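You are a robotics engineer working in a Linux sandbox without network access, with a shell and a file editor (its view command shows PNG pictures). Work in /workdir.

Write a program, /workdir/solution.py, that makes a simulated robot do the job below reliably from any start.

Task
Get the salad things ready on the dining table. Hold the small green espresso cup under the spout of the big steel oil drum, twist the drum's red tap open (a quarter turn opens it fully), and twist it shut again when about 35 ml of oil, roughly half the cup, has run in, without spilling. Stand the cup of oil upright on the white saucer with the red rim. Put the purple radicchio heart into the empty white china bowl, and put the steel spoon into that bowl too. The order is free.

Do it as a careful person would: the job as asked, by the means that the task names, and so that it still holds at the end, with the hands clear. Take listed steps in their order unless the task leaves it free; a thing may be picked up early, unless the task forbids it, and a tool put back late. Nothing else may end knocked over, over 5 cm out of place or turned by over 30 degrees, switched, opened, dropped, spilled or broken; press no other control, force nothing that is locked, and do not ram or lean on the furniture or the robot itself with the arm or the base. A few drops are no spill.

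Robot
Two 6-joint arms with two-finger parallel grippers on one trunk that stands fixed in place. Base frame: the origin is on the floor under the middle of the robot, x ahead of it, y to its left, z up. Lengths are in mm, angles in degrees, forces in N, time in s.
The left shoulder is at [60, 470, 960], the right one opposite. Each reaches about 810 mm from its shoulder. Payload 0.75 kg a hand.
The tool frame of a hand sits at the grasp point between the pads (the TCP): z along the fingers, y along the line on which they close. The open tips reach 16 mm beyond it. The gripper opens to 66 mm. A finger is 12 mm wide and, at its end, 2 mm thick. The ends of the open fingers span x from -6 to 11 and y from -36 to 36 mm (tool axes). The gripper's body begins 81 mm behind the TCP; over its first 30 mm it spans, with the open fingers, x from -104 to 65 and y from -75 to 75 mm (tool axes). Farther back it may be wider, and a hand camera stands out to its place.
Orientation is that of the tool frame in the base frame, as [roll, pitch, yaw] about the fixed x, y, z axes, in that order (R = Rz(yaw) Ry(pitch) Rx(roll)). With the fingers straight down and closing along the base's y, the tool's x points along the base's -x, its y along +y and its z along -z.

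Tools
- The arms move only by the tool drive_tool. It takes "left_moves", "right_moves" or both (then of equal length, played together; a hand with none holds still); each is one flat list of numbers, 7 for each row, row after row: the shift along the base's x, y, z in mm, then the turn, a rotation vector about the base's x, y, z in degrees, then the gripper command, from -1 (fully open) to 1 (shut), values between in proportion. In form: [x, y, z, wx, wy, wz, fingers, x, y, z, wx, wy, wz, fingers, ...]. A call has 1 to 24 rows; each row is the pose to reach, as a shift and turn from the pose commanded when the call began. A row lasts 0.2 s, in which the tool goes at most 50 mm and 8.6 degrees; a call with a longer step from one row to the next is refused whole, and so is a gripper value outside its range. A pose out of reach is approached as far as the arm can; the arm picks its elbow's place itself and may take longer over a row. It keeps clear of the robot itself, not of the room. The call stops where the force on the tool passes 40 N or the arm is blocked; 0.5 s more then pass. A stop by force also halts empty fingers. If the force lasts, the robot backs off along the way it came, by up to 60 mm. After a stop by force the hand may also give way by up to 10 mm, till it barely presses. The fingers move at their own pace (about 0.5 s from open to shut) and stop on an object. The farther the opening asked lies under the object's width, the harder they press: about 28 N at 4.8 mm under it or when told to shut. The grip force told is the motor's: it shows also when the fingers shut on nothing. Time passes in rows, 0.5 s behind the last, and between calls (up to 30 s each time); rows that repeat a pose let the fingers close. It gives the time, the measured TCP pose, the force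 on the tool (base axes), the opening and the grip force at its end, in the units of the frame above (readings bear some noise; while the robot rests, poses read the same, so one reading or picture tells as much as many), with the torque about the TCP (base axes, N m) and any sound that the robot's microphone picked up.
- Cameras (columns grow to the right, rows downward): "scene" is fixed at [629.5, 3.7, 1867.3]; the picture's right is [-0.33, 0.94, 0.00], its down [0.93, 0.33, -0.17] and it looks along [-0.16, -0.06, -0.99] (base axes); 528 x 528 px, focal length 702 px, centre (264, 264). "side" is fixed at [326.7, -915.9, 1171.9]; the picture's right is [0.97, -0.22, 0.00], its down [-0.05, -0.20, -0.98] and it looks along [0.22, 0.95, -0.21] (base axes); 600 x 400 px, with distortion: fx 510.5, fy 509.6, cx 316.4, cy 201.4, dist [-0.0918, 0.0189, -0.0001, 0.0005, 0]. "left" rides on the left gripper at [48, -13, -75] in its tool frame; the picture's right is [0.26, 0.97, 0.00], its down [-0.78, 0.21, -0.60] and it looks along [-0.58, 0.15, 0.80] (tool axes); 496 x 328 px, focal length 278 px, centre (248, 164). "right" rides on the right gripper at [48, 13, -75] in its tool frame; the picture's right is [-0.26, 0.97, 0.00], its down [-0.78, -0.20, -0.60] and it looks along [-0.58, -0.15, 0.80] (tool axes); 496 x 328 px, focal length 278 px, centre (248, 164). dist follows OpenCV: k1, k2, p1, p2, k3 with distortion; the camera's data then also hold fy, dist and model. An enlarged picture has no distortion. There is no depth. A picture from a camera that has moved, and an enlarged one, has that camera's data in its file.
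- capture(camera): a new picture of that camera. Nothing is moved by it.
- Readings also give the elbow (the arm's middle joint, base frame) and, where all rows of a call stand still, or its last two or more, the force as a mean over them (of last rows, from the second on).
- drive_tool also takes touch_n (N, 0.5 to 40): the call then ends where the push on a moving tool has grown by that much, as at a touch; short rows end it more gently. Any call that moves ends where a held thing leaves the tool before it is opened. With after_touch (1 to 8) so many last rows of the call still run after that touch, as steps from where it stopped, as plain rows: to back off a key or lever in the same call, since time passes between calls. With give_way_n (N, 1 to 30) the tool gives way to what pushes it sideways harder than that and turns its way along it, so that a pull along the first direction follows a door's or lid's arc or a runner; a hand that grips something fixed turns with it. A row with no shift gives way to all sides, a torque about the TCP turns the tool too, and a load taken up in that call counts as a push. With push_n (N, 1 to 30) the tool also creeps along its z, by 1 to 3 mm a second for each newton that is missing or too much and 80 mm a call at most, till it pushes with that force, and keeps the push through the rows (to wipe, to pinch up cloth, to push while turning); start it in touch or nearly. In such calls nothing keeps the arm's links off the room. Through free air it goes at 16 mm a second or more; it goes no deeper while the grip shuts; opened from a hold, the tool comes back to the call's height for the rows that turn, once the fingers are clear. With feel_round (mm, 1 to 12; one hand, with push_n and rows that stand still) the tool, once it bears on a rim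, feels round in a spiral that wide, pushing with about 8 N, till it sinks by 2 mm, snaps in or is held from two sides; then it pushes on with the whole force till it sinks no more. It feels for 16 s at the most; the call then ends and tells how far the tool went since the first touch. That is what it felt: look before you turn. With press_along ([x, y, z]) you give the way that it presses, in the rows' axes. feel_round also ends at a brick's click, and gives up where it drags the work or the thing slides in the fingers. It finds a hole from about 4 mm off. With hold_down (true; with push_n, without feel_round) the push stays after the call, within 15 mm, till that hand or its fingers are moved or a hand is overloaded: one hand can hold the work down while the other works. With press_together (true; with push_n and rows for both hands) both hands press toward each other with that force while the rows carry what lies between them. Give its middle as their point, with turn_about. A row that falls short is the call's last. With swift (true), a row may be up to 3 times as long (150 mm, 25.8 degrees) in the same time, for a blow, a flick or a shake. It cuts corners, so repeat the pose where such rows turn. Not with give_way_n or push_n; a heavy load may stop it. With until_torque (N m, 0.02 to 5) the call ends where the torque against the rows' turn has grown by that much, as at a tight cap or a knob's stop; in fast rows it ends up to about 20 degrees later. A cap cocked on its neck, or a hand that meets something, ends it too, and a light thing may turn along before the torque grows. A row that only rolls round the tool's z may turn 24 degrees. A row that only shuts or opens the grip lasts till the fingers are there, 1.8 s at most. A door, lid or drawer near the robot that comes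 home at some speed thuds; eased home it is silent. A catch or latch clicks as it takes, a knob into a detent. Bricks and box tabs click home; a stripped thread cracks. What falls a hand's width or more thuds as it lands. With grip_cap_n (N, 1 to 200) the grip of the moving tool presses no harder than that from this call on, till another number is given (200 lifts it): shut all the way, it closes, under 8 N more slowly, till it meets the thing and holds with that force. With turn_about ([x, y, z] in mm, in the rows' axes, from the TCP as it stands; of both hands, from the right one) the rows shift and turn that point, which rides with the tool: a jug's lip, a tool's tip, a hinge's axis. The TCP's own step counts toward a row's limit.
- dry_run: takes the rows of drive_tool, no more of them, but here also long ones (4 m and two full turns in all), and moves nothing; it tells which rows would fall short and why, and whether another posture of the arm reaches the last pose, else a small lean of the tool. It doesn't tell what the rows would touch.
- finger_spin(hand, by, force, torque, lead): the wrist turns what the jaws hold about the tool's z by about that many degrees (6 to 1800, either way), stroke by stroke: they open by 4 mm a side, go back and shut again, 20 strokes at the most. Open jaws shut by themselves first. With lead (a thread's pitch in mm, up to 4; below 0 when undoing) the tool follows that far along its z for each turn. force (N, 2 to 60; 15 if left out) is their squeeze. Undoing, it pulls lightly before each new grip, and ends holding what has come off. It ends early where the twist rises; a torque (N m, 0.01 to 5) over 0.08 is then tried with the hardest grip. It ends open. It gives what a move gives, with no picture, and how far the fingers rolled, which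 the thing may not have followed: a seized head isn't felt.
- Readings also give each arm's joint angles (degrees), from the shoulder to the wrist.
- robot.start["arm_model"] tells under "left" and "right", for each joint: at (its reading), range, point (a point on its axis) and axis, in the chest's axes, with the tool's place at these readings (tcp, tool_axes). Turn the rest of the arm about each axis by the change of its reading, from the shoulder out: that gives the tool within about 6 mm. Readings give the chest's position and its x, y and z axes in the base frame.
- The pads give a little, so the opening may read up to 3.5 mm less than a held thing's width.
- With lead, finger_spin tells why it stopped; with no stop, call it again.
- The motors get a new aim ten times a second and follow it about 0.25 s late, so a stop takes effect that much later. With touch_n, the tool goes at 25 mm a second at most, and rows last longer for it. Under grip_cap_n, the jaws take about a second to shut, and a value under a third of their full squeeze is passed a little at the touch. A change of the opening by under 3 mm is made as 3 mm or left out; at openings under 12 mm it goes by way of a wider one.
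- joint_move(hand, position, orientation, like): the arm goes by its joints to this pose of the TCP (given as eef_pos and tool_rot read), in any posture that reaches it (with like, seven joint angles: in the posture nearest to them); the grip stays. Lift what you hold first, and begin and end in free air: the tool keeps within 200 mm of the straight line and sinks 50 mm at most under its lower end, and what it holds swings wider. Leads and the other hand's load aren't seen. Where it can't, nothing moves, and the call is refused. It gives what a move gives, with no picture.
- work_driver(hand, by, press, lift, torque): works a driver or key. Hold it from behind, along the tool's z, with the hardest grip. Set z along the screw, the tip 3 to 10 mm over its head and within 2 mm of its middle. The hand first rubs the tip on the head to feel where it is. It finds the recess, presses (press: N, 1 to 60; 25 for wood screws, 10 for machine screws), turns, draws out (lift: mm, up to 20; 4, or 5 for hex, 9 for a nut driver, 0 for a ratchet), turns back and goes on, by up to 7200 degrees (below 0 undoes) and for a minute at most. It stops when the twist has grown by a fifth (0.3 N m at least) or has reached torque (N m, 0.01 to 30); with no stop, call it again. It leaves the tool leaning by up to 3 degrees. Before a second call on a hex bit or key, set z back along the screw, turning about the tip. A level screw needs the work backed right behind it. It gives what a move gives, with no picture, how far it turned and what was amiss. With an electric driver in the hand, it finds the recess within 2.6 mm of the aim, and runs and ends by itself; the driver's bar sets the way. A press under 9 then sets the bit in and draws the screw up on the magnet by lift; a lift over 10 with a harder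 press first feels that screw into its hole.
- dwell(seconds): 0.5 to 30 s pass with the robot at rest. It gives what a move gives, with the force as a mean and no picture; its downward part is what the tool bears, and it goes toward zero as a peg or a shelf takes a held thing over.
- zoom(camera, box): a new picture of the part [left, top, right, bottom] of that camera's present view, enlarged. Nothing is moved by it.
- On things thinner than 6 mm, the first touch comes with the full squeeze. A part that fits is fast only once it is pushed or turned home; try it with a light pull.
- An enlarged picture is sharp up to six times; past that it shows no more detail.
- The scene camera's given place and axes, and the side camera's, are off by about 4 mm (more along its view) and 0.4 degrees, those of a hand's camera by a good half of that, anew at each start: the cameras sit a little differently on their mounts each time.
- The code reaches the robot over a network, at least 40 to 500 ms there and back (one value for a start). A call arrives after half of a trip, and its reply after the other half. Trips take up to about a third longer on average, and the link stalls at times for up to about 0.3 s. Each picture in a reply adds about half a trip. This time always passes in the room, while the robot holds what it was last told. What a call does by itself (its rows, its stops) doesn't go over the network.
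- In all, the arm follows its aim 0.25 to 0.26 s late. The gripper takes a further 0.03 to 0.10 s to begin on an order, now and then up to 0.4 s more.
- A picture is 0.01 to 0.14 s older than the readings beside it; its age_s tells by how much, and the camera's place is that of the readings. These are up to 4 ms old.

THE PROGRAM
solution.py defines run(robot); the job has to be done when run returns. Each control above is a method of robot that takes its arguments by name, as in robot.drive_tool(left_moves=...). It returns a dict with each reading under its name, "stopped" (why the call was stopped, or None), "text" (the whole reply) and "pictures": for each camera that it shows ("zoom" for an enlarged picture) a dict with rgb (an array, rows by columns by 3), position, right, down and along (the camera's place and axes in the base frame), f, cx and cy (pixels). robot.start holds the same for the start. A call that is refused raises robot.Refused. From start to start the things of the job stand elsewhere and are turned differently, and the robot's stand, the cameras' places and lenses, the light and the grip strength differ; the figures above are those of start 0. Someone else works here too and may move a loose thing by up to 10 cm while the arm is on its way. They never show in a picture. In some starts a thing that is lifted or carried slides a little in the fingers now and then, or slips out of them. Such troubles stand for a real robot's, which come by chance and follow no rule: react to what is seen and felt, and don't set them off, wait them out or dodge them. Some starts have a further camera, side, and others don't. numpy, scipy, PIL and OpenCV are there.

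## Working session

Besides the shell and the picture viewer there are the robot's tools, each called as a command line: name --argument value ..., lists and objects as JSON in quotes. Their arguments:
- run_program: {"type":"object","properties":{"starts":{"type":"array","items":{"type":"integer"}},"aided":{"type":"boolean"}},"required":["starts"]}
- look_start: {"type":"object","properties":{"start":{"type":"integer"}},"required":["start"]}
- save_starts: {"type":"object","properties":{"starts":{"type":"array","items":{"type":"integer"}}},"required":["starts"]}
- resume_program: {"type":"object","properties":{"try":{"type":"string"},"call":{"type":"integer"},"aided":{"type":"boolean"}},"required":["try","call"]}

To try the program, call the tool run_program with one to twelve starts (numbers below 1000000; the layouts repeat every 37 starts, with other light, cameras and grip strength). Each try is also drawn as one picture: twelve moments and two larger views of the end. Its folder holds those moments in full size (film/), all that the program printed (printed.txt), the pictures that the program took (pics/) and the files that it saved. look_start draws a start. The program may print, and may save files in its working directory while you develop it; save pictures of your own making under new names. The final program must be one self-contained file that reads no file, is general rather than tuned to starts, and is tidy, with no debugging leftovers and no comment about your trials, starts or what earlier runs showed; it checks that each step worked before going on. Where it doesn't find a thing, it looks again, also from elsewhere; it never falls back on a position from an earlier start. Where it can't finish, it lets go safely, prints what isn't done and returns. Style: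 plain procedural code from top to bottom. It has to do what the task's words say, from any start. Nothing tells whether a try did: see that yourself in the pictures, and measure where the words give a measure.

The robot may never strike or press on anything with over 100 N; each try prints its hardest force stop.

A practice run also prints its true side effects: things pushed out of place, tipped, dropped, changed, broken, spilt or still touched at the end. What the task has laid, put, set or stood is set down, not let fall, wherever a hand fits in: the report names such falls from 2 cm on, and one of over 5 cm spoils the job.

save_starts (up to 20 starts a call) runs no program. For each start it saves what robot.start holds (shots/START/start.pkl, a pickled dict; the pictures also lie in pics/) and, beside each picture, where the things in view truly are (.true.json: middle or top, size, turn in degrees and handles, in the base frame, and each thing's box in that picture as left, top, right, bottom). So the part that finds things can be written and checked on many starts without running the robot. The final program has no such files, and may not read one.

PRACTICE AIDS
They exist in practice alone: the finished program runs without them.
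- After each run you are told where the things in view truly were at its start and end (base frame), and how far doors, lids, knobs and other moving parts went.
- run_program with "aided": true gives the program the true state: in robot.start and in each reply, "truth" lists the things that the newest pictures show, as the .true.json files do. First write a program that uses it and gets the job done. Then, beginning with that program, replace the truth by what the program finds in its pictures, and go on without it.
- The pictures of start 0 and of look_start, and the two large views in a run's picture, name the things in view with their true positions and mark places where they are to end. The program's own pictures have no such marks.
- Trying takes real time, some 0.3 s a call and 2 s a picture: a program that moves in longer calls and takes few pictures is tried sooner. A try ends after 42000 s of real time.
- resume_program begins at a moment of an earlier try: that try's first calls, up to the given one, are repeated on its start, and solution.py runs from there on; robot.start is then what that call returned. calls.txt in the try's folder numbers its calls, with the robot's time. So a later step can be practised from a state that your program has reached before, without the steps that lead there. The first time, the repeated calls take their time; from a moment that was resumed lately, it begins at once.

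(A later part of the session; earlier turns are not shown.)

```bash
cd /workdir && ls && wc -l src/*.py && cat mk.sh && cat src/a_motion.py
```

```text
core.py
dev.py
e8.py
g1.py
geo.py
kk.py
lay.py
m1.py
mk.sh
mont.py
o2.py
old
pics
runs
shots
solution.py
src
start0
summ.py
t3.py
t5.py
t6.py
t7.py
tc.py
tj.py
tl.py
tl2.py
tn.py
to.py
tp.py
tp2.py
tq.py
tr1.py
tr2.py
tr3.py
tr4.py
tr5.py
ts.py
tv.py
vis.py
wrap.py
  273 src/a_motion.py
  250 src/b_vision.py
  109 src/c_plan.py
  227 src/d_handle.py
  301 src/e_oil.py
   41 src/f_run.py
 1201 total
#!/bin/sh
# mk.sh [trial.py]  -> solution.py with the development wrapper
cat src/*.py wrap.py $1 > solution.py && python -c "import solution"
"""Put the radicchio and the spoon into the bowl, fill the cup at the oil tap and stand it on the saucer.

Lengths are in mm and angles in degrees. A thing's pose is [x, y, z, yaw, tilt about x, tilt about y].
"""
import cv2
import numpy as np
from scipy.optimize import differential_evolution, least_squares
from scipy.signal import fftconvolve
from scipy.spatial.transform import Rotation

UP = np.array([0.0, 0.0, 1.0])
TABLE = 790.0
SHOULDER = {"left": np.array([60.0, 470.0, 960.0]), "right": np.array([60.0, -470.0, 960.0])}
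MIRROR = {"left": -1.0, "right": 1.0}
UPPER_ARM, FOREARM, WRIST, ELBOW_KINK = 305.85, 300.0, 199.7, 11.23
DEAD_BAND = np.array([0.11, 1.15, 0.0, 0.3, 0.2, 0.14, 0.2])
USUAL_SAG = np.array([0.0, 1.5, 0.0, 0.42, 0.0, 0.1, 0.0])
PARKED = np.array([10.0, -30.0, 0.0, 125.0, 0.0, 50.0, 0.0])
WIDE = 66.0

# Joint friction reads as a force, most of all in a quick move of a stretched arm: a stopped move is redone slower.
PACES = (1.0, 0.5, 0.25)

arms = {}
things = {}


class Unfinished(Exception):
    """A step that could not be done."""


# Geometry

def unit(v):
    v = np.asarray(v, float)
    return v / np.maximum(np.linalg.norm(v, axis=-1, keepdims=True), 1e-9)


def length(v):
    return np.linalg.norm(v, axis=-1)


def dot(a, b):
    return np.sum(a * b, axis=-1)


def turn(rotation_vector):
    return Rotation.from_rotvec(rotation_vector, degrees=True).as_matrix()


def turn_of(matrix):
    return Rotation.from_matrix(matrix).as_rotvec(degrees=True)


def euler(order, *angles):
    angles = np.stack(np.broadcast_arrays(*angles), -1).astype(float)
    matrices = Rotation.from_euler(order, angles.reshape(-1, len(order)), degrees=True).as_matrix()
    return matrices.reshape(angles.shape[:-1] + (3, 3))


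def level(heading):
    h = np.radians(heading)
    return np.stack([np.cos(h), np.sin(h), np.zeros_like(h)], -1)


def heading_of(v):
    return np.degrees(np.arctan2(v[..., 1], v[..., 0]))


def wrap(angle):
    return (angle + 180.0) % 360.0 - 180.0


def grid(*values):
    return np.stack(np.meshgrid(*values, indexing="ij"), -1).reshape(-1, len(values)).astype(float)


def ring(radius, z, count=36):
    return radius * level(np.arange(count) * 360.0 / count) + z * UP


def axes_of(x):
    return turn([x[4], x[5], 0]) @ turn([0, 0, x[3]])


def placed(points, x):
    return np.asarray(points, float) @ axes_of(x).T + x[:3]


def local(points, x):
    return (points - x[:3]) @ axes_of(x)


def upright(point, yaw=0.0):
    return np.r_[point, yaw, 0.0, 0.0]


def spread(points, origin, axes):
    return origin[..., None, :] + points @ np.swapaxes(axes, -1, -2)


def tool_axes(heading, dip, roll=0.0):
    """Tool frames whose fingers point along a heading and dip below level; at roll 0 the camera is underneath."""
    return euler("ZYZ", heading, 90.0 + np.asarray(dip), roll)


# Arms

def arm_pose(hand, q):
    q = np.moveaxis(q, -1, 0)
    side = MIRROR[hand]
    upper, fore = (euler("ZY", side * q[0], q[1] + bend) for bend in (ELBOW_KINK, q[3]))
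    axes = fore @ euler("ZYZ", side * q[4], q[5], side * q[6])
    return SHOULDER[hand] + UPPER_ARM * upper[..., 2] + FOREARM * fore[..., 2] + WRIST * axes[..., 2], axes


def arm_joints(hand, tcp, axes, like=None):
    """Joint angles for tool poses, the wrist near that of like; a pose too far away leaves the elbow straight."""
    side = MIRROR[hand]
    fingers = axes[..., 2]
    for _ in range(1 if like is None else 3):
        wrist = tcp - WRIST * fingers - SHOULDER[hand]
        span = np.clip(length(wrist), 100.0, UPPER_ARM + FOREARM - 0.01)
        rise = np.arccos((UPPER_ARM ** 2 + span ** 2 - FOREARM ** 2) / (2 * UPPER_ARM * span))
        bend = np.degrees(rise + np.arcsin(np.clip(UPPER_ARM * np.sin(rise) / FOREARM, -1, 1)))
        lean = np.degrees(np.arctan2(length(wrist[..., :2]), wrist[..., 2]) - rise)
        fore = euler("ZY", heading_of(wrist), lean + bend)
        inner = np.swapaxes(fore, -1, -2) @ axes
        before, steady = (0.0, 0.0) if like is None else (side * like[4], 0.003)
        off = (inner[..., 0, 2] + 1j * inner[..., 1, 2]) * np.exp(-1j * np.radians(before))
        twist = before + np.angle(off ** 2 + steady, deg=True) / 2
        inner = np.swapaxes(euler("ZY", twist, 0.0), -1, -2) @ inner
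        pitch = np.degrees(np.arctan2(inner[..., 0, 2], inner[..., 2, 2]))
        roll = np.degrees(np.arctan2(inner[..., 1, 0], inner[..., 1, 1]))
        fingers = (fore @ euler("ZY", twist, pitch))[..., 2]
    if like is None:
        flip = np.abs(twist) + np.abs(roll) > 180
        twist, pitch, roll = wrap(twist + 180 * flip), np.where(flip, -pitch, pitch), wrap(roll + 180 * flip)
    else:
        roll = side * like[6] + wrap(roll - side * like[6])
    return np.stack([side * heading_of(wrist), lean - ELBOW_KINK, 0 * lean, bend + ELBOW_KINK,
                     side * twist, pitch, side * roll], -1)


def joint_room(q):
    """Degrees left before the nearest joint limit; the elbow's is where the arm is nearly straight."""
    q = np.moveaxis(q, -1, 0)
    return np.min([69.5 - q[1], (q[3] - 18) / 2, (170 - np.abs(q[4])) / 3, (100 - np.abs(q[5])) / 3,
                   (170 - np.abs(q[6])) / 3], 0)


def take_readings(reply):
    for hand, arm in arms.items():
        arm["tcp"] = np.array(reply[hand + "_eef_pos"], float)
        arm["axes"] = Rotation.from_euler("xyz", reply[hand + "_tool_rot"], degrees=True).as_matrix()
        arm["joints"] = arm_joints(hand, arm["tcp"], arm["axes"], reply[hand + "_joint angles"])
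        arm["gap"] = reply[hand + "_finger_gap"]


def pose(hand):
    return arms[hand]["tcp"], arms[hand]["axes"]


def drive(robot, hand, aims, widths=None, **options):
    """Command joint angles and finger openings, one set a row, in as few calls as may be; false when stopped."""
    arm = arms[hand]
    widths = np.broadcast_to(arm["width"] if widths is None else widths, len(aims))
    steps = []
    for before, aim, width in zip([arm["aim"], *aims], aims, widths):
        (a, from_axes), (b, to_axes) = arm_pose(hand, before), arm_pose(hand, aim)
        parts = int(max(length(b - a) / 46, length(turn_of(to_axes @ from_axes.T)) / 7)) + 1
        steps += [(before + (aim - before) * (k + 1) / parts, width) for k in range(parts)]
    while steps:
        tcp, axes = arm_pose(hand, arm["aim"])
        rows = []
        while steps and len(rows) < 24 and (not rows or length(rows[-1][3:6]) < 70):
            arm["aim"], arm["width"] = steps.pop(0)
            row_tcp, row_axes = arm_pose(hand, arm["aim"])
            rows.append(np.r_[row_tcp - tcp, turn_of(row_axes @ axes.T), np.clip(1 - 2 * arm["width"] / WIDE, -1, 1)])
        reply = robot.drive_tool(**{hand + "_moves": np.ravel(rows).tolist()}, **options)
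        take_readings(reply)
        if reply["stopped"]:
            arm["aim"] = arm["joints"] - arm["sag"]
            return False
    if np.abs(arm["aim"] - arm["joints"]).max() > 45:
        arm["aim"] = arm_joints(hand, *arm_pose(hand, arm["aim"]), arm["joints"])
    return True


def follow(robot, hand, path, widths=None, free=True):
    """Go through joint angles, leading each joint by its friction and its sag; the sag is learnt in free air."""
    arm = arms[hand]
    first = last = arm["joints"]
    lead = np.clip(arm["aim"] + arm["sag"] - first, -DEAD_BAND, DEAD_BAND)
    aims = []
    for q in path:
        lead = np.clip(lead + 25 * (q - last), -DEAD_BAND, DEAD_BAND)
        aims.append(q + lead - arm["sag"])
        last = q
    if not drive(robot, hand, aims, widths):
        return False
    if free:
        behind = arm["aim"] - arm["joints"]
        sliding = (np.abs(lead) == DEAD_BAND) & ((arm["joints"] - first) * np.sign(lead) > 0.1)
        lead = np.where(sliding, lead, np.clip(behind + arm["sag"], -DEAD_BAND, DEAD_BAND))
        arm["sag"] = arm["sag"] + 0.6 * np.clip(lead - behind - arm["sag"], -1, 1) * [1, 1, 0, 1, 0, 1, 0]
    return True


def eased(count):
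    t = np.arange(1, count + 2)[:, None].clip(max=count) / count
    return t * t * (3 - 2 * t)


def joints_along(hand, poses):
    path = [arms[hand]["joints"]]
    for tcp, axes in poses:
        path.append(arm_joints(hand, tcp, axes, path[-1]))
    return np.array(path[1:])


def line(hand, tcp, axes, step, bulge=0.0):
    """Joint angles along a straight or bulging line to a tool pose, at most step mm apart."""
    start, start_axes = pose(hand)
    swing = turn_of(axes @ start_axes.T)
    shares = eased(int(1.5 * max(length(tcp - start) / step, length(swing) / min(6.0, step / 2.5))) + 2)
    return joints_along(hand, [(start + t * (tcp - start) + np.sin(np.pi * t) * bulge, turn(t * swing) @ start_axes)
                               for t in shares])


def move(robot, hand, tcp, axes=None, step=25.0, width=None, free=True):
    """Move in a straight line, the fingers keeping pace if a new opening is given; false when stopped."""
    arm = arms[hand]
    axes = arm["axes"] if axes is None else axes
    for pace in PACES:
        path = line(hand, tcp, axes, step * pace)
        widths = None if width is None else arm["width"] + eased(len(path) - 1)[:, 0] * (width - arm["width"])
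        if follow(robot, hand, path, widths, free):
            return True
    return False


def trim_height(robot, hand, z):
    """Set the tool's height with the elbow alone, which has far less friction than the shoulder."""
    arm, elbow = arms[hand], np.eye(7)[3]
    for _ in range(4):
        if abs(z - arm["tcp"][2]) < 1.3:
            return
        rise = arm_pose(hand, arm["joints"] + elbow)[0][2] - arm["tcp"][2]
        follow(robot, hand, [arm["joints"] + elbow * (z - arm["tcp"][2]) / rise] * 2)


def swivel(robot, hand, q, offsets, width=None):
    """Swing the arm from q about its base alone, which keeps its height, through offsets to its left, one a row.

    Gives the offset that the tool has reached.
    """
    out = arm_pose(hand, q)[0] - SHOULDER[hand]
    per_degree = np.radians(length(out[:2]))
    drive(robot, hand, q - arms[hand]["sag"] + np.outer(offsets, np.eye(7)[0]) * MIRROR[hand] / per_degree, width)
    return (heading_of(arms[hand]["tcp"] - SHOULDER[hand]) - heading_of(out)) * per_degree


def set_fingers(robot, hand, width, rows=4, **options):
    drive(robot, hand, [arms[hand]["aim"]] * rows, width, **options)
    return arms[hand]["gap"]


def swing_to(robot, hand, q):
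    tcp, axes = arm_pose(hand, q)
    orientation = Rotation.from_matrix(axes).as_euler("xyz", degrees=True)
    take_readings(robot.joint_move(hand=hand, position=tcp.tolist(), orientation=orientation.tolist(), like=q.tolist()))
    arms[hand].update(aim=q, sag=USUAL_SAG)
```

```bash
cd /workdir && cat src/b_vision.py
```

```text
# Seeing

def solid_of(profile):
    return np.vstack([ring(radius, z) for radius, z in profile])


def rounded_box(xs, half_width, half_height):
    return np.vstack([grid((xs[0] + a, xs[1] - a), (b - half_width, half_width - b), (c - half_height, half_height - c))
                      for a, b, c in 1.5 * (1 - np.eye(3))])


CUP_BODY = solid_of([(16.5, -26), (24.3, -10.4), (26.2, 7), (27.4, 24.5), (26.3, 26)])
CUP_MOUTH = ring(24.8, 25.3)
RADICCHIO_RADII = np.array([37.0, 29.5, 27.0])
RADICCHIO = solid_of([(np.cos(a), np.sin(a)) for a in np.linspace(-1.5, 1.5, 13)]) * RADICCHIO_RADII
SPOON_HEAD = ring(1, 0) * [31.5, 19.5, 0] + [63, 0, 5]
SPOON_HANDLE = np.array([[x, side * half, z] for side in (-1, 1)
                         for x, half, z in ((-94, 2, -7), (-88, 6, -6), (-26, 4.5, -1), (26, 2.7, 6))])
LEVER = rounded_box((-6, 53), 6, 6)
DRUM = np.vstack([grid((-330, -60), (-135, 135), (-114, -64)), ring(131, 250) - [193, 0, 0]])

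# For each thing: the height of its origin, the shade that sets it off, the yaws to try, the share of its outline
# that must be seen, how far its yaw and tilt may be fitted, and its convex parts. A part's sign says whether it has
# more or less of that shade than what is around it.
MODELS = {
    "lever": dict(z=TABLE + 114, shade="red", yaws=range(140, 310, 6), sure=0.8, loose=(10, 1), parts=[(LEVER, 1)]),
    "bowl": dict(z=TABLE + 74, shade="light", yaws=[0], sure=0.6, loose=(0.1, 3), slack=2.0,
                 parts=[(ring(95, 0), 1), (ring(100, 0), -1)]),
    "saucer": dict(z=TABLE + 13, shade="red", yaws=[0], sure=0.6, loose=(0.1, 3),
                   parts=[(ring(55.5, 0), 1), (ring(51, 0), -1)]),
    "radicchio": dict(z=TABLE + 26, shade="purple", yaws=range(0, 180, 20), sure=0.7, loose=(1, 0.1), slack=2.0,
                      parts=[(RADICCHIO, 1)]),
    "cup": dict(z=TABLE + 26, shade="green", yaws=[0], sure=0.6, loose=(0.1, 4), parts=[(CUP_BODY, 1), (CUP_MOUTH, -1)]),
    "spoon": dict(z=TABLE + 9, shade="any", yaws=range(0, 360, 3), sure=0.72, loose=(10, 2),
                  parts=[(SPOON_HEAD, 1), (SPOON_HANDLE, 1)]),
}
CUP_RIM = dict(shade="green", loose=(0.1, 6), slack=0.7, parts=[(CUP_MOUTH, -1), (ring(27.6, 24.8), 1)])


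def project(picture, points):
    d = points - picture["position"]
    depth = np.maximum(d @ picture["along"], 1.0)
    return (picture["cx"] + 1j * picture["cy"]) + picture["f"] * (d @ picture["right"] + 1j * (d @ picture["down"])) / depth


def sample(image, pixels):
    """An image's values at pixels, which are given as column + 1j * row."""
    at = np.atleast_2d(pixels - 0.5 - 0.5j).astype(np.complex64)
    return cv2.remap(image.astype(np.float32), at.real, at.imag, cv2.INTER_LINEAR).reshape(pixels.shape + image.shape[2:])


def hull_of(pixels):
    return cv2.convexHull(np.c_[pixels.real, pixels.imag].astype(np.float32), returnPoints=False)[:, 0]


def behind(picture, points, margin=0.0):
    """The pixels that a convex body covers; the margin is an angle in radians."""
    pixels = project(picture, points)
    corners = pixels[hull_of(pixels)]
    free = np.ones(picture["rgb"].shape[:2], np.uint8)
    cv2.fillConvexPoly(free, np.clip(np.c_[corners.real, corners.imag], -9999, 9999).astype(np.int32), 0)
    return cv2.distanceTransform(free, cv2.DIST_L2, 3) <= margin * picture["f"]


def facing(picture, centre, radius, grain, along=None):
    """The picture redrawn around a point, at grain mm a pixel, looking at that point or along a given direction."""
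    along = unit(centre - picture["position"]) if along is None else along
    right = unit(picture["right"] - along * (picture["right"] @ along))
    size = int(2 * radius / grain)
    view = dict(position=picture["position"], along=along, right=right, down=np.cross(along, right),
                f=(centre - picture["position"]) @ along / grain, cx=0.0, cy=0.0)
    middle = size * (0.5 + 0.5j) - project(view, centre)
    view.update(cx=middle.real, cy=middle.imag)
    rows, columns = np.mgrid[:size, :size] + 0.5
    rays = along * view["f"] + (columns - view["cx"])[..., None] * right + (rows - view["cy"])[..., None] * view["down"]
    source = project(picture, picture["position"] + rays)
    blur = max(0.5 * picture["f"] / view["f"], 0.4)
    view["rgb"] = sample(cv2.GaussianBlur(picture["rgb"].astype(np.float32), (0, 0), blur), source)
    view["seen"] = cv2.erode(sample(picture["seen"], source), np.ones((5, 5))) > 0.99
    return view


def redness(rgb):
    """Well above zero for red, well below for green, near zero for wood, cloth, china and steel."""
    return (rgb @ [1.0, -2.0, 1.0]) / (cv2.GaussianBlur(rgb.sum(-1), (0, 0), 6.0) + 30.0)


def purpleness(rgb):
    return np.clip(np.minimum(rgb @ [1.0, -1.0, 0.0], rgb @ [0.5, -2.5, 2.0]) / (rgb.sum(-1) + 60.0), 0.0, 0.07) * 12


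def edges(view, shade, blur):
    """Edge strength, up to 1, and direction as complex numbers; for any shade the direction is doubled."""
    rgb = view["rgb"]
    layers = {"red": 6 * redness(rgb), "green": 9 * np.maximum(-redness(rgb), -0.02), "purple": purpleness(rgb),
              "light": 2 * np.log(rgb.mean(-1) + 20), "any": np.log(rgb + 20)}[shade]
    down, right = np.gradient(np.atleast_3d(cv2.GaussianBlur(layers, (0, 0), blur)), axis=(0, 1))
    slope = (right + 1j * down) * blur / 0.12
    slope = (slope ** 2).sum(-1) if shade == "any" else slope[..., 0] * np.abs(slope[..., 0])
    return view["seen"] * slope / (np.abs(slope) + 1)


def contour(view, model, x, count=60):
    """Points of the model's outline in its own frame, with their normals in the picture and the edges they expect."""
    points, normals, signs = [], [], []
    for part, sign in model["parts"]:
        corners = part[hull_of(project(view, placed(part, x)))]
        corners = np.vstack([corners, corners[:1]])
        sides = np.diff(project(view, placed(corners, x)))
        run = np.r_[0, np.cumsum(np.abs(sides))]
        at = (np.arange(count) + 0.5) * run[-1] / count
        points.append(np.stack([np.interp(at, run, column) for column in corners.T], -1))
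        normals.append(np.exp(1j * np.angle(-1j * sides))[np.searchsorted(run, at) - 1])
        signs.append(np.full(count, -sign))
    normals = np.concatenate(normals)
    return np.vstack(points), normals, normals ** 2 if model["shade"] == "any" else normals * np.concatenate(signs)


def size_of(model):
    return max(length(part).max() for part, _ in model["parts"])


def search(picture, model, guesses, reach, grain, along=None):
    """Slide the outline of each guessed pose across the picture by up to reach; the pose that fits best."""
    view = facing(picture, guesses[0][:3], reach + size_of(model) + 10, grain, along)
    field = edges(view, model["shade"], 1.0).astype(np.complex64)
    half = int(1.2 * size_of(model) / grain) + 2
    rows, columns = np.indices(field.shape)
    best = (-1.0, guesses[0])
    for x in guesses:
        points, _, expected = contour(view, model, x)
        origin = project(view, x[:3])
        offsets = project(view, placed(points, x)) - origin
        kernel = np.zeros((2 * half + 1,) * 2, np.complex64)
        np.add.at(kernel, tuple(half - np.round([offsets.imag, offsets.real]).astype(int).clip(-half, half)), expected.conj())
        shifts = (columns + 1j * rows + 0.5 + 0.5j - origin) * ((x[:3] - view["position"]) @ view["along"]) / view["f"]
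        scores = np.where(np.abs(shifts) <= reach, fftconvolve(field, kernel, "same").real / len(points), -1)
        shift = shifts.flat[scores.argmax()]
        if scores.max() > best[0]:
            best = (scores.max(), np.r_[x[:3] + shift.real * view["right"] + shift.imag * view["down"], x[3:]])
    return best[1]


def fit(picture, model, x, guess, doubt, grain=0.5):
    """Draw the outline onto the nearest edges; gives the pose and the share of the outline that edges confirm."""
    view = facing(picture, x[:3], size_of(model) + 15, grain)
    field = edges(view, model["shade"], 1.4)
    slack = model.get("slack", 1.0)
    for reach in (4.0, 2.5, 1.5, 1.2):
        points, normals, expected = contour(view, model, x)
        offsets = np.arange(-reach * slack, reach * slack + 0.01, 0.1) / grain
        pixels = project(view, placed(points, x))[:, None] + offsets * normals[:, None]
        found = sample(np.dstack([field.real, field.imag]), pixels) @ [1, 1j]
        strength = (found * expected.conj()[:, None]).real
        weights = np.maximum(strength / (1.001 - np.abs(found)), 0) ** 3 + 1e-9
        targets = (pixels * weights).sum(1) / weights.sum(1)
        clear = strength.max(1) > 0.25

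        def residuals(trial):
            off = ((project(view, placed(points, trial)) - targets) / normals).real * grain / (0.3 * reach * slack)
            return np.r_[clear * np.sign(off) * np.sqrt(np.log1p(off ** 2)), (trial - guess) / doubt]

        x = least_squares(residuals, x, x_scale=doubt, max_nfev=12).x
    seen = sample(view["seen"], project(view, placed(points, x))) > 0.5
    return x, clear.sum() / max(seen.sum(), 0.45 * len(seen))


def find_on_table(picture, name, centre, reach, grain):
    """An upright thing at the height of a point and within reach of it, in a picture from above."""
    model = MODELS[name]
    guesses = [upright(centre[:3], yaw) for yaw in model["yaws"]]
    x = search(picture, model, guesses, reach, grain, -UP)
    return fit(picture, model, x, x, [5, 5, 0.1, 10, 0.1, 0.1])


def find_near(picture, model, guess, reach):
    """A thing that a hand camera sees near where it is expected."""
    yaw, tilt = model["loose"]
    turns = range(-3 * int(yaw / 3), int(yaw) + 1, 3)
    sight = unit(guess[:3] - picture["position"])
    depths = [0] if model is MODELS["spoon"] else reach / 5 * np.array([0, -1, 1, -2, 2, -3, 3])
    guesses = [guess + np.r_[sight * depth, by, 0, 0] for depth in depths for by in turns]
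    x = search(picture, model, guesses, reach, 1.2)
    return fit(picture, model, x, np.r_[x[:4], guess[4:]], [10, 10, 10, yaw, tilt, tilt])


def handle_yaw(picture, cup):
    yaws = np.arange(0.0, 360.0, 3.0)
    points = np.stack([cup[:3] + radius * level(yaws) + z * UP for radius, z in ((38, 18), (42, 16), (46, 12))])
    view = facing(picture, cup[:3], 60.0, 0.7)
    return yaws[sample(redness(view["rgb"]), project(view, points)).sum(0).argmin()]


def look(robot, camera, centre=None, radius=None, whole=None):
    """A new picture, or an enlarged one of a ball of space in a whole picture; what the hands cover is unseen."""
    if centre is None:
        picture = robot.capture(camera=camera)["pictures"][camera]
    else:
        whole = whole or robot.start["pictures"][camera]
        rows, columns = whole["rgb"].shape[:2]
        half = min(whole["f"] * radius / ((centre - whole["position"]) @ whole["along"]), rows / 2, columns / 2)
        middle = project(whole, centre)
        middle = np.clip([middle.real, middle.imag], half, [columns - half, rows - half])
        picture = robot.zoom(camera=camera, box=np.r_[middle - half, middle + half].astype(int).tolist())["pictures"]["zoom"]
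    picture = {key: np.asarray(picture[key]) for key in ("rgb", "position", "right", "down", "along", "f", "cx", "cy")}
    if camera == "scene":
        parts = [spread(part, *pose(hand)) for hand in arms for part in hand_parts(arms[hand]["gap"])]
        covers = [behind(picture, part, 0.006) for part in parts if centre is None or part[:, 2].max() > centre[2]]
    else:
        covers = [behind(picture, spread(part, *pose(camera)), 0.03) for part in hand_parts(arms[camera]["gap"])[:2]]
    picture["seen"] = ~np.any(covers, 0)
    return picture


def table_space():
    """Corners of the space over the table in front of the drum; until the tap is found, of all the arms can reach."""
    if "lever" in things:
        return placed(grid((-70, 310), (-250, 480), (-114, -60)), things["lever"])
    return grid((250, 900), (-350, 350), (TABLE, TABLE + 120))


def search_table(picture, name):
    """Places of a thing in a picture of the table, the likeliest first, each with its quality."""
    taken = [placed(DRUM if other == "lever" else MODELS[other]["parts"][0][0], things[other]) for other in things]
    seen = picture["seen"] & behind(picture, table_space())
    middle = np.r_[table_space().mean(0)[:2], MODELS[name]["z"]]
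    for _ in range(3):
        seen &= ~np.any([behind(picture, points, 0.005) for points in taken], 0)
        x, quality = find_on_table(dict(picture, seen=seen), name, middle, 400.0, 1.6)
        taken = [placed(MODELS[name]["parts"][0][0], x)]
        yield x, quality


def from_above(robot, name, guess):
    """A thing's pose, if the scene camera shows it near a guess."""
    size = size_of(MODELS[name])
    picture = look(robot, "scene", guess[:3], 1.7 * size + 10)
    x, quality = find_on_table(picture, name, guess, 0.7 * size, 1.0)
    if quality < MODELS[name]["sure"]:
        return None
    return upright(x[:3], handle_yaw(picture, x) if name == "cup" else x[3])


def seen_from_above(robot, name, guess):
    x = from_above(robot, name, guess)
    if x is not None:
        things[name] = x
    return x is not None
```

```bash
cd /workdir && cat src/c_plan.py src/d_handle.py
```

```text
# Planning

ROOMY = 20.0

# The hand behind its fingers, as ranges of x, y and z in the tool frame: rails, cameras and wrist.
HAND_BODY = [((-35, 32), (-74, 74), (-96, -88)), ((-22, 22), (-74, 74), (-88, -66)), ((44, 65), (-25, 25), (-94, -72)),
             ((-107, -57), (-23, 23), (-135, -95)), ((-30, 28), (-35, 35), (-220, -96))]

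# Obstacles, as ranges of x, y and z and a corner radius in each thing's own frame. The tap's frame also holds
# what stands around it: pipe, spout, drum, block, fruit bowl and two chair backs.
BLOCKS = {
    "cup": [((-28, 28), (-28, 28), (-26, 26), 28), ((20, 50), (-5, 5), (-16, 21), 4)],
    "saucer": [((-58, 58), (-58, 58), (-13, 2), 58)],
    "radicchio": [((-35, 35), (-28, 28), (-26, 24), 28)],
    "spoon": [((-94, 31), (-6, 6), (-9, 6), 5), ((31, 95), (-20, 20), (-9, 8), 19)],
    "bowl": [((-101, 101), (-101, 101), (-74, 4), 101)],
    "lever": [((-65, 53), (-8, 8), (-14, 6), 0), ((-65, 12), (-9, 9), (-32, -14), 0), ((-7, 7), (-7, 7), (-52, -32), 7),
              ((-325, -61), (-132, 132), (-114, 326), 132), ((-330, -58), (-136, 136), (-114, -63), 0),
              ((-325, 25), (180, 530), (-114, 106), 175), ((-380, 38), (-320, -262), (-900, -12), 0),
              ((322, 385), (190, 600), (-900, -30), 0)],
}
BOWL_WALL = [(0, -67), (40, -67), (62, -52), (72, -34), (80, -7), (100, 3)]


def hand_parts(width):
    """The hand as blocks of eight corners in the tool frame, the two fingers first."""
    tip, middle, root = (grid(xs, np.add(ys, width / 2), [z]) for xs, ys, z in
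                         (((-7, 8), (0, 3), 16), ((-29, 27), (7, 24), -45), ((-22, 22), (7, 25), -66)))
    fingers = [np.vstack(ends) * [1, side, 1] for ends in ((tip, middle), (middle, root)) for side in (1, -1)]
    return fingers + [grid(*ranges) for ranges in HAND_BODY]


def hand_points(width):
    points = []
    for corners in hand_parts(width):
        block = corners.reshape(2, 2, 2, 3)
        for _ in range(3):
            block = np.moveaxis(np.linspace(*block, int(length(block[1] - block[0]).max() / 22) + 2), 0, 2)
        points.append(block.reshape(-1, 3))
    return np.vstack(points)


def corner_distance(a, b):
    return np.sqrt(np.maximum(a, 0) ** 2 + np.maximum(b, 0) ** 2) + np.minimum(np.maximum(a, b), 0)


def distances_to(name, points):
    """Signed distances from points to each block of a thing."""
    p = np.moveaxis(local(points, things[name]), -1, 0).astype(np.float32, order="C")
    distances = []
    for *ranges, radius in BLOCKS[name]:
        x, y, z = (np.abs(at - (low + high) / 2) - (high - low) / 2 for at, (low, high) in zip(p, ranges))
        distances.append(corner_distance(corner_distance(x + radius, y + radius) - radius, z))
    if name == "bowl":
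        out = np.hypot(p[0], p[1])
        over = [((p[2] - z0) * (r1 - r0) - (out - r0) * (z1 - z0)) / float(np.hypot(r1 - r0, z1 - z0))
                for (r0, z0), (r1, z1) in zip(BOWL_WALL, BOWL_WALL[1:])]
        distances = [np.max([distances[0], np.min(over[:-1], 0), over[-1]], 0)]
    return distances


def clearances(points, skip=()):
    """How near a cloud of points comes to the table and to each obstacle."""
    distances = [d for name in things if name not in skip for d in distances_to(name, points)]
    return np.array([d.min(-1) for d in [points[..., 2] - TABLE, *distances]])


def crowding(points, skip=(), room=ROOMY):
    return np.sum(np.maximum(room - clearances(points, skip), 0) ** 2, 0)


def strain(hand, tcp, axes):
    """Zero for a pose well within the arm's reach, about 300 at its limit, and more beyond it."""
    q = arm_joints(hand, tcp, axes)
    return 8 * (np.maximum(6 - joint_room(q), 0) + length(arm_pose(hand, q)[0] - tcp) / 3) ** 2


def best_of(cost, bounds):
    found = differential_evolution(lambda x: cost(*x), bounds, strategy="randtobest1bin", popsize=20, maxiter=70, tol=0.0,
                                   recombination=0.9, seed=0, polish=False, vectorized=True, updating="deferred")
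    return found.x, found.fun


def way_out(axes):
    """The direction in which a hand backs away: between straight up and back along its fingers."""
    return unit(UP - axes[..., 2])


def travel(robot, hand, q, skip=()):
    """Go by the joints, leaning the arm back on the way as far as it takes to pass over things."""
    arm = arms[hand]
    points = np.vstack([hand_points(arm["gap"]), arm["load"]])
    for pace in PACES:
        t = eased(int(max(length(arm_pose(hand, q)[0] - arm["tcp"]) / 22, np.abs(q - arm["joints"]).max() / 4) / pace) + 4)
        for lean in range(0, 40, 5):
            path = arm["joints"] + t * (q - arm["joints"]) - np.sin(np.pi * t) * [0, lean, 0, 0, 0, 0, 0]
            room = clearances(spread(points, *arm_pose(hand, np.vstack([arm["joints"], path]))), skip)
            if np.all(room.min(1) > np.minimum(room[:, [0, -1]].min(1) - 3, 30)):
                break
        if follow(robot, hand, path):
            return True
    return False


def park(robot, hand):
    if np.abs(arms[hand]["joints"] - PARKED).max() > 6:
        travel(robot, hand, PARKED)


# Handling

NOTHING = np.zeros((0, 3))
LOOKOUTS = (("right", 45.0), ("right", 22.0), ("left", -48.0))
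SPOON = np.vstack([SPOON_HEAD[::4] + [0, 0, 3], [[63, 0, -4]], np.linspace([26, 0, 6], [-94, 0, -7], 13)])

# The grip force, the least and the most opening of a good hold, and the shape that the hand then carries.
HOLDS = {"spoon": (20.0, 2.0, 16.0, SPOON), "radicchio": (6.0, 42.0, 64.5, RADICCHIO[::5]),
         "cup": (15.0, 46.0, 58.0, CUP_BODY[::3])}


def holding(hand):
    return len(arms[hand]["load"]) > 0


def find(robot, name):
    """Look for a thing where it last was, then all over the table: from above, and failing that from the hands."""
    last = things.pop(name, None)
    if last is not None and seen_from_above(robot, name, last):
        return
    free = [hand for hand in arms if not holding(hand)]
    for hand in free:
        park(robot, hand)
    if any(seen_from_above(robot, name, x) for x, _ in search_table(look(robot, "scene"), name)):
        return
    for hand, heading in [lookout for lookout in LOOKOUTS if lookout[0] in free]:
        travel(robot, hand, arm_joints(hand, SHOULDER[hand] + 430 * level(heading) + 50 * UP, tool_axes(heading, 90.0)))
        picture = look(robot, hand)
        x, quality = next(search_table(picture, name))
        park(robot, hand)
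        if seen_from_above(robot, name, x):
            return
        if quality > MODELS[name]["sure"]:
            things[name] = upright(x[:3], handle_yaw(picture, x) if name == "cup" else x[3])
            return
    raise Unfinished(f"the {name} was not found")


def carried(tcp, axes, before, after):
    """A tool pose moved along with a thing."""
    return placed(local(tcp, before), after), axes_of(after) @ axes_of(before).T @ axes


def back_away(robot, hand, by):
    tcp, axes = pose(hand)
    return move(robot, hand, tcp + by * way_out(axes), free=False)


def close_in(robot, hand, name, tcp, axes, width, views):
    """Look at a thing from each view, its place in the tool frame; gives the planned grasp as the arm must read it."""
    seen = things[name]
    travel(robot, hand, arm_joints(hand, tcp - axes @ views[0] + 45 * way_out(axes), axes))
    for view, reach in zip(views, (35.0, 15.0)):
        goal, goal_axes = carried(tcp, axes, things[name], seen)
        if not move(robot, hand, goal - goal_axes @ view, goal_axes, width=width):
            return None
        seen, quality = find_near(look(robot, hand), MODELS[name], seen, reach)
        if quality < 0.55:
            return None
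    return carried(tcp, axes, things[name], seen)


def touch_down(robot, hand, depth):
    """Sink by up to depth until the hand, or what it holds, bears on something; then ease off."""
    tcp, axes = pose(hand)
    for sunk in np.arange(8.0, depth + 8.0, 6.0):
        before = arms[hand]["tcp"][2]
        moved = follow(robot, hand, line(hand, tcp - sunk * UP, axes, 3.0), free=False)
        if not moved or (sunk > 8 and arms[hand]["tcp"][2] > max(tcp[2] - sunk + 5.5, before - 2.5)):
            follow(robot, hand, [arms[hand]["joints"]] * 2, free=False)
            return True
    return False


def grip(robot, hand, name, tcp, axes):
    """Shut the fingers on a thing at a planned grasp; if the opening fits, it becomes the hand's load."""
    arm = arms[hand]
    force, least, most, shape = HOLDS[name]
    if not least < set_fingers(robot, hand, 0.0, 8, grip_cap_n=force) < most:
        return False
    arm.update(load=(placed(shape, things.pop(name)) - tcp) @ axes, held_gap=arm["gap"],
               bias=(arm["tcp"] - tcp, axes.T @ arm["axes"]))
    return True


def as_read(hand, tcp, axes):
    """What the arm must read to be at a true pose, going by what it read when it gripped its load."""
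    shift, twist = arms[hand]["bias"]
    return tcp + shift, axes @ twist


def still_held(hand):
    return arms[hand]["gap"] > 0.55 * arms[hand]["held_gap"]


def let_go(robot, hand, width=WIDE, by=70.0):
    set_fingers(robot, hand, width)
    arms[hand]["load"] = NOTHING
    back_away(robot, hand, by)


def put_down(robot, hand):
    """Set down what the hand still holds, where it is, and take the hand away."""
    if holding(hand) and still_held(hand):
        touch_down(robot, hand, 250.0)
    let_go(robot, hand)
    park(robot, hand)


# The spoon and the radicchio

SPOON_OPENING = 34.0
SPOON_VIEW = np.array([-65.0, 0.0, 85.0])


def radicchio_grasp():
    radicchio = things["radicchio"]

    def grasp(heading, dip, roll, short, high):
        axes = tool_axes(heading, dip, roll)
        return radicchio[:3] - short[..., None] * axes[..., 2] + high[..., None] * UP, axes

    def cost(heading, dip, roll, short, high):
        tcp, axes = grasp(heading, dip, roll, short, high)
        width = 2 * length(axes[..., 1] @ axes_of(radicchio) * RADICCHIO_RADII)
        crowd = sum(crowding(spread(hand_points(WIDE), tcp - back * axes[..., 2], axes), ["radicchio"]) for back in (0, 50))
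        return (crowd + strain("right", tcp, axes) + 25 * np.maximum(width - 59.5, 0) ** 2 + 2 * short ** 2
                + 4 * high ** 2 + 0.02 * (roll ** 2 + (dip - 60) ** 2))

    bearing = heading_of(radicchio[:3] - SHOULDER["right"])
    x, _ = best_of(cost, [(bearing - 60, bearing + 60), (22, 80), (-40, 40), (-3, 14), (0, 6)])
    return grasp(*x)


def pick_radicchio(robot):
    tcp, axes = radicchio_grasp()
    goal = close_in(robot, "right", "radicchio", tcp, axes, WIDE, [(-8, 0, 58), (-3, 0, 26)])
    return goal and move(robot, "right", *goal, step=8.0, free=False) and grip(robot, "right", "radicchio", tcp, axes)


def spoon_grasp():
    spoon = things["spoon"]

    def grasp(along, lean, sideways, flip):
        axes = euler("ZXY", spoon[3] + 180.0 * (flip > 0), sideways, 180 + lean)
        return placed([0, 0, 4], spoon) + along[..., None] * level(spoon[3]) - 5 * axes[..., 2], axes

    def cost(along, lean, sideways, flip):
        tcp, axes = grasp(along, lean, sideways, flip)
        return (crowding(spread(hand_points(SPOON_OPENING), tcp, axes), ["spoon"]) + strain("right", tcp, axes)
                + strain("right", tcp - axes @ SPOON_VIEW, axes) + (along + 4) ** 2 + 0.1 * lean ** 2 + 0.5 * sideways ** 2
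                + 0.003 * np.abs(arm_joints("right", tcp, axes)[..., 6]) ** 2)

    return grasp(*best_of(cost, [(-30, 10), (-40, 40), (-28, 28), (-1, 1)])[0])


def pick_spoon(robot):
    tcp, axes = spoon_grasp()
    goal = close_in(robot, "right", "spoon", tcp, axes, WIDE, [SPOON_VIEW])
    return (goal and move(robot, "right", goal[0] + 35 * UP, goal[1], width=SPOON_OPENING)
            and move(robot, "right", goal[0] + 8 * UP, goal[1], step=10.0, free=False)
            and touch_down(robot, "right", 30.0) and grip(robot, "right", "spoon", tcp - 2 * UP, axes))


def place_in_bowl(name, width):
    """The pose that holds the load lowest in the bowl, its heavy end first, with the hand clear of everything."""
    load, bowl = arms["right"]["load"], things["bowl"]

    def release(heading, dip, roll, x, y, z):
        axes = tool_axes(heading, dip, roll)
        return bowl[:3] + np.stack([x, y, z], -1) - axes @ load.mean(0), axes

    def cost(heading, dip, roll, x, y, z):
        tcp, axes = release(heading, dip, roll, x, y, z)
        held = spread(load, tcp, axes)
        return (crowding(spread(hand_points(width), tcp, axes)) + strain("right", tcp, axes) + 20 * crowding(held, room=2.0)
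                + 10 * crowding(held + 25 * way_out(axes)[:, None], room=5.0) + 0.1 * (x ** 2 + y ** 2) + 0.002 * roll ** 2
                + 0.4 * (z + 54) ** 2 + 6 * z + 3 * held[:, :10, 2].mean(-1) * (name == "spoon"))

    bearing = heading_of(bowl[:3] - SHOULDER["right"])
    return release(*best_of(cost, [(bearing - 50, bearing + 50), (15, 90), (-170, 170), (-55, 55), (-55, 55), (-65, 15)])[0])


def lower_into_bowl(robot, name, width):
    """Carry the load over the bowl, make sure that the bowl is still there, and set the load down in it."""
    if not back_away(robot, "right", 60.0):
        return
    for _ in range(3):
        bowl = things["bowl"]
        tcp, axes = as_read("right", *place_in_bowl(name, width))
        if not (still_held("right") and travel(robot, "right", arm_joints("right", tcp + 85 * way_out(axes), axes))):
            return
        find(robot, "bowl")
        if length(things["bowl"][:3] - bowl[:3]) < 8:
            move(robot, "right", tcp, axes, step=12.0, free=False)
            return
    raise Unfinished("the bowl did not stay in one place")


def lies_in_bowl(robot, name):
    find(robot, "bowl")
    bowl, model = things["bowl"], MODELS[name]
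    picture = look(robot, "scene", bowl[:3], 170.0)
    slopes, sunk = ((10, 22, 34), 24) if name == "spoon" else ((0,), 40)
    guesses = [np.r_[bowl[:3] - sunk * UP, yaw, slope * level(yaw + 90)[:2]] for yaw in model["yaws"] for slope in slopes]
    x = search(picture, model, guesses, 70.0, 1.2, -UP)
    x, quality = fit(picture, model, x, x, [5, 5, 0.1, 10, 5, 5])
    if quality < 0.6 or length(placed(model["parts"][0][0].mean(0), x)[:2] - bowl[:2]) > 70:
        return False
    things[name] = x
    return True


def put_in_bowl(robot, name):
    pick, width = (pick_spoon, SPOON_OPENING) if name == "spoon" else (pick_radicchio, WIDE)
    for _ in range(5):
        find(robot, name)
        picked = pick(robot)
        if picked:
            lower_into_bowl(robot, name, width)
        let_go(robot, "right", width, 85.0)
        park(robot, "right")
        if picked and lies_in_bowl(robot, name):
            return
    raise Unfinished(f"the {name} could not be held")
```

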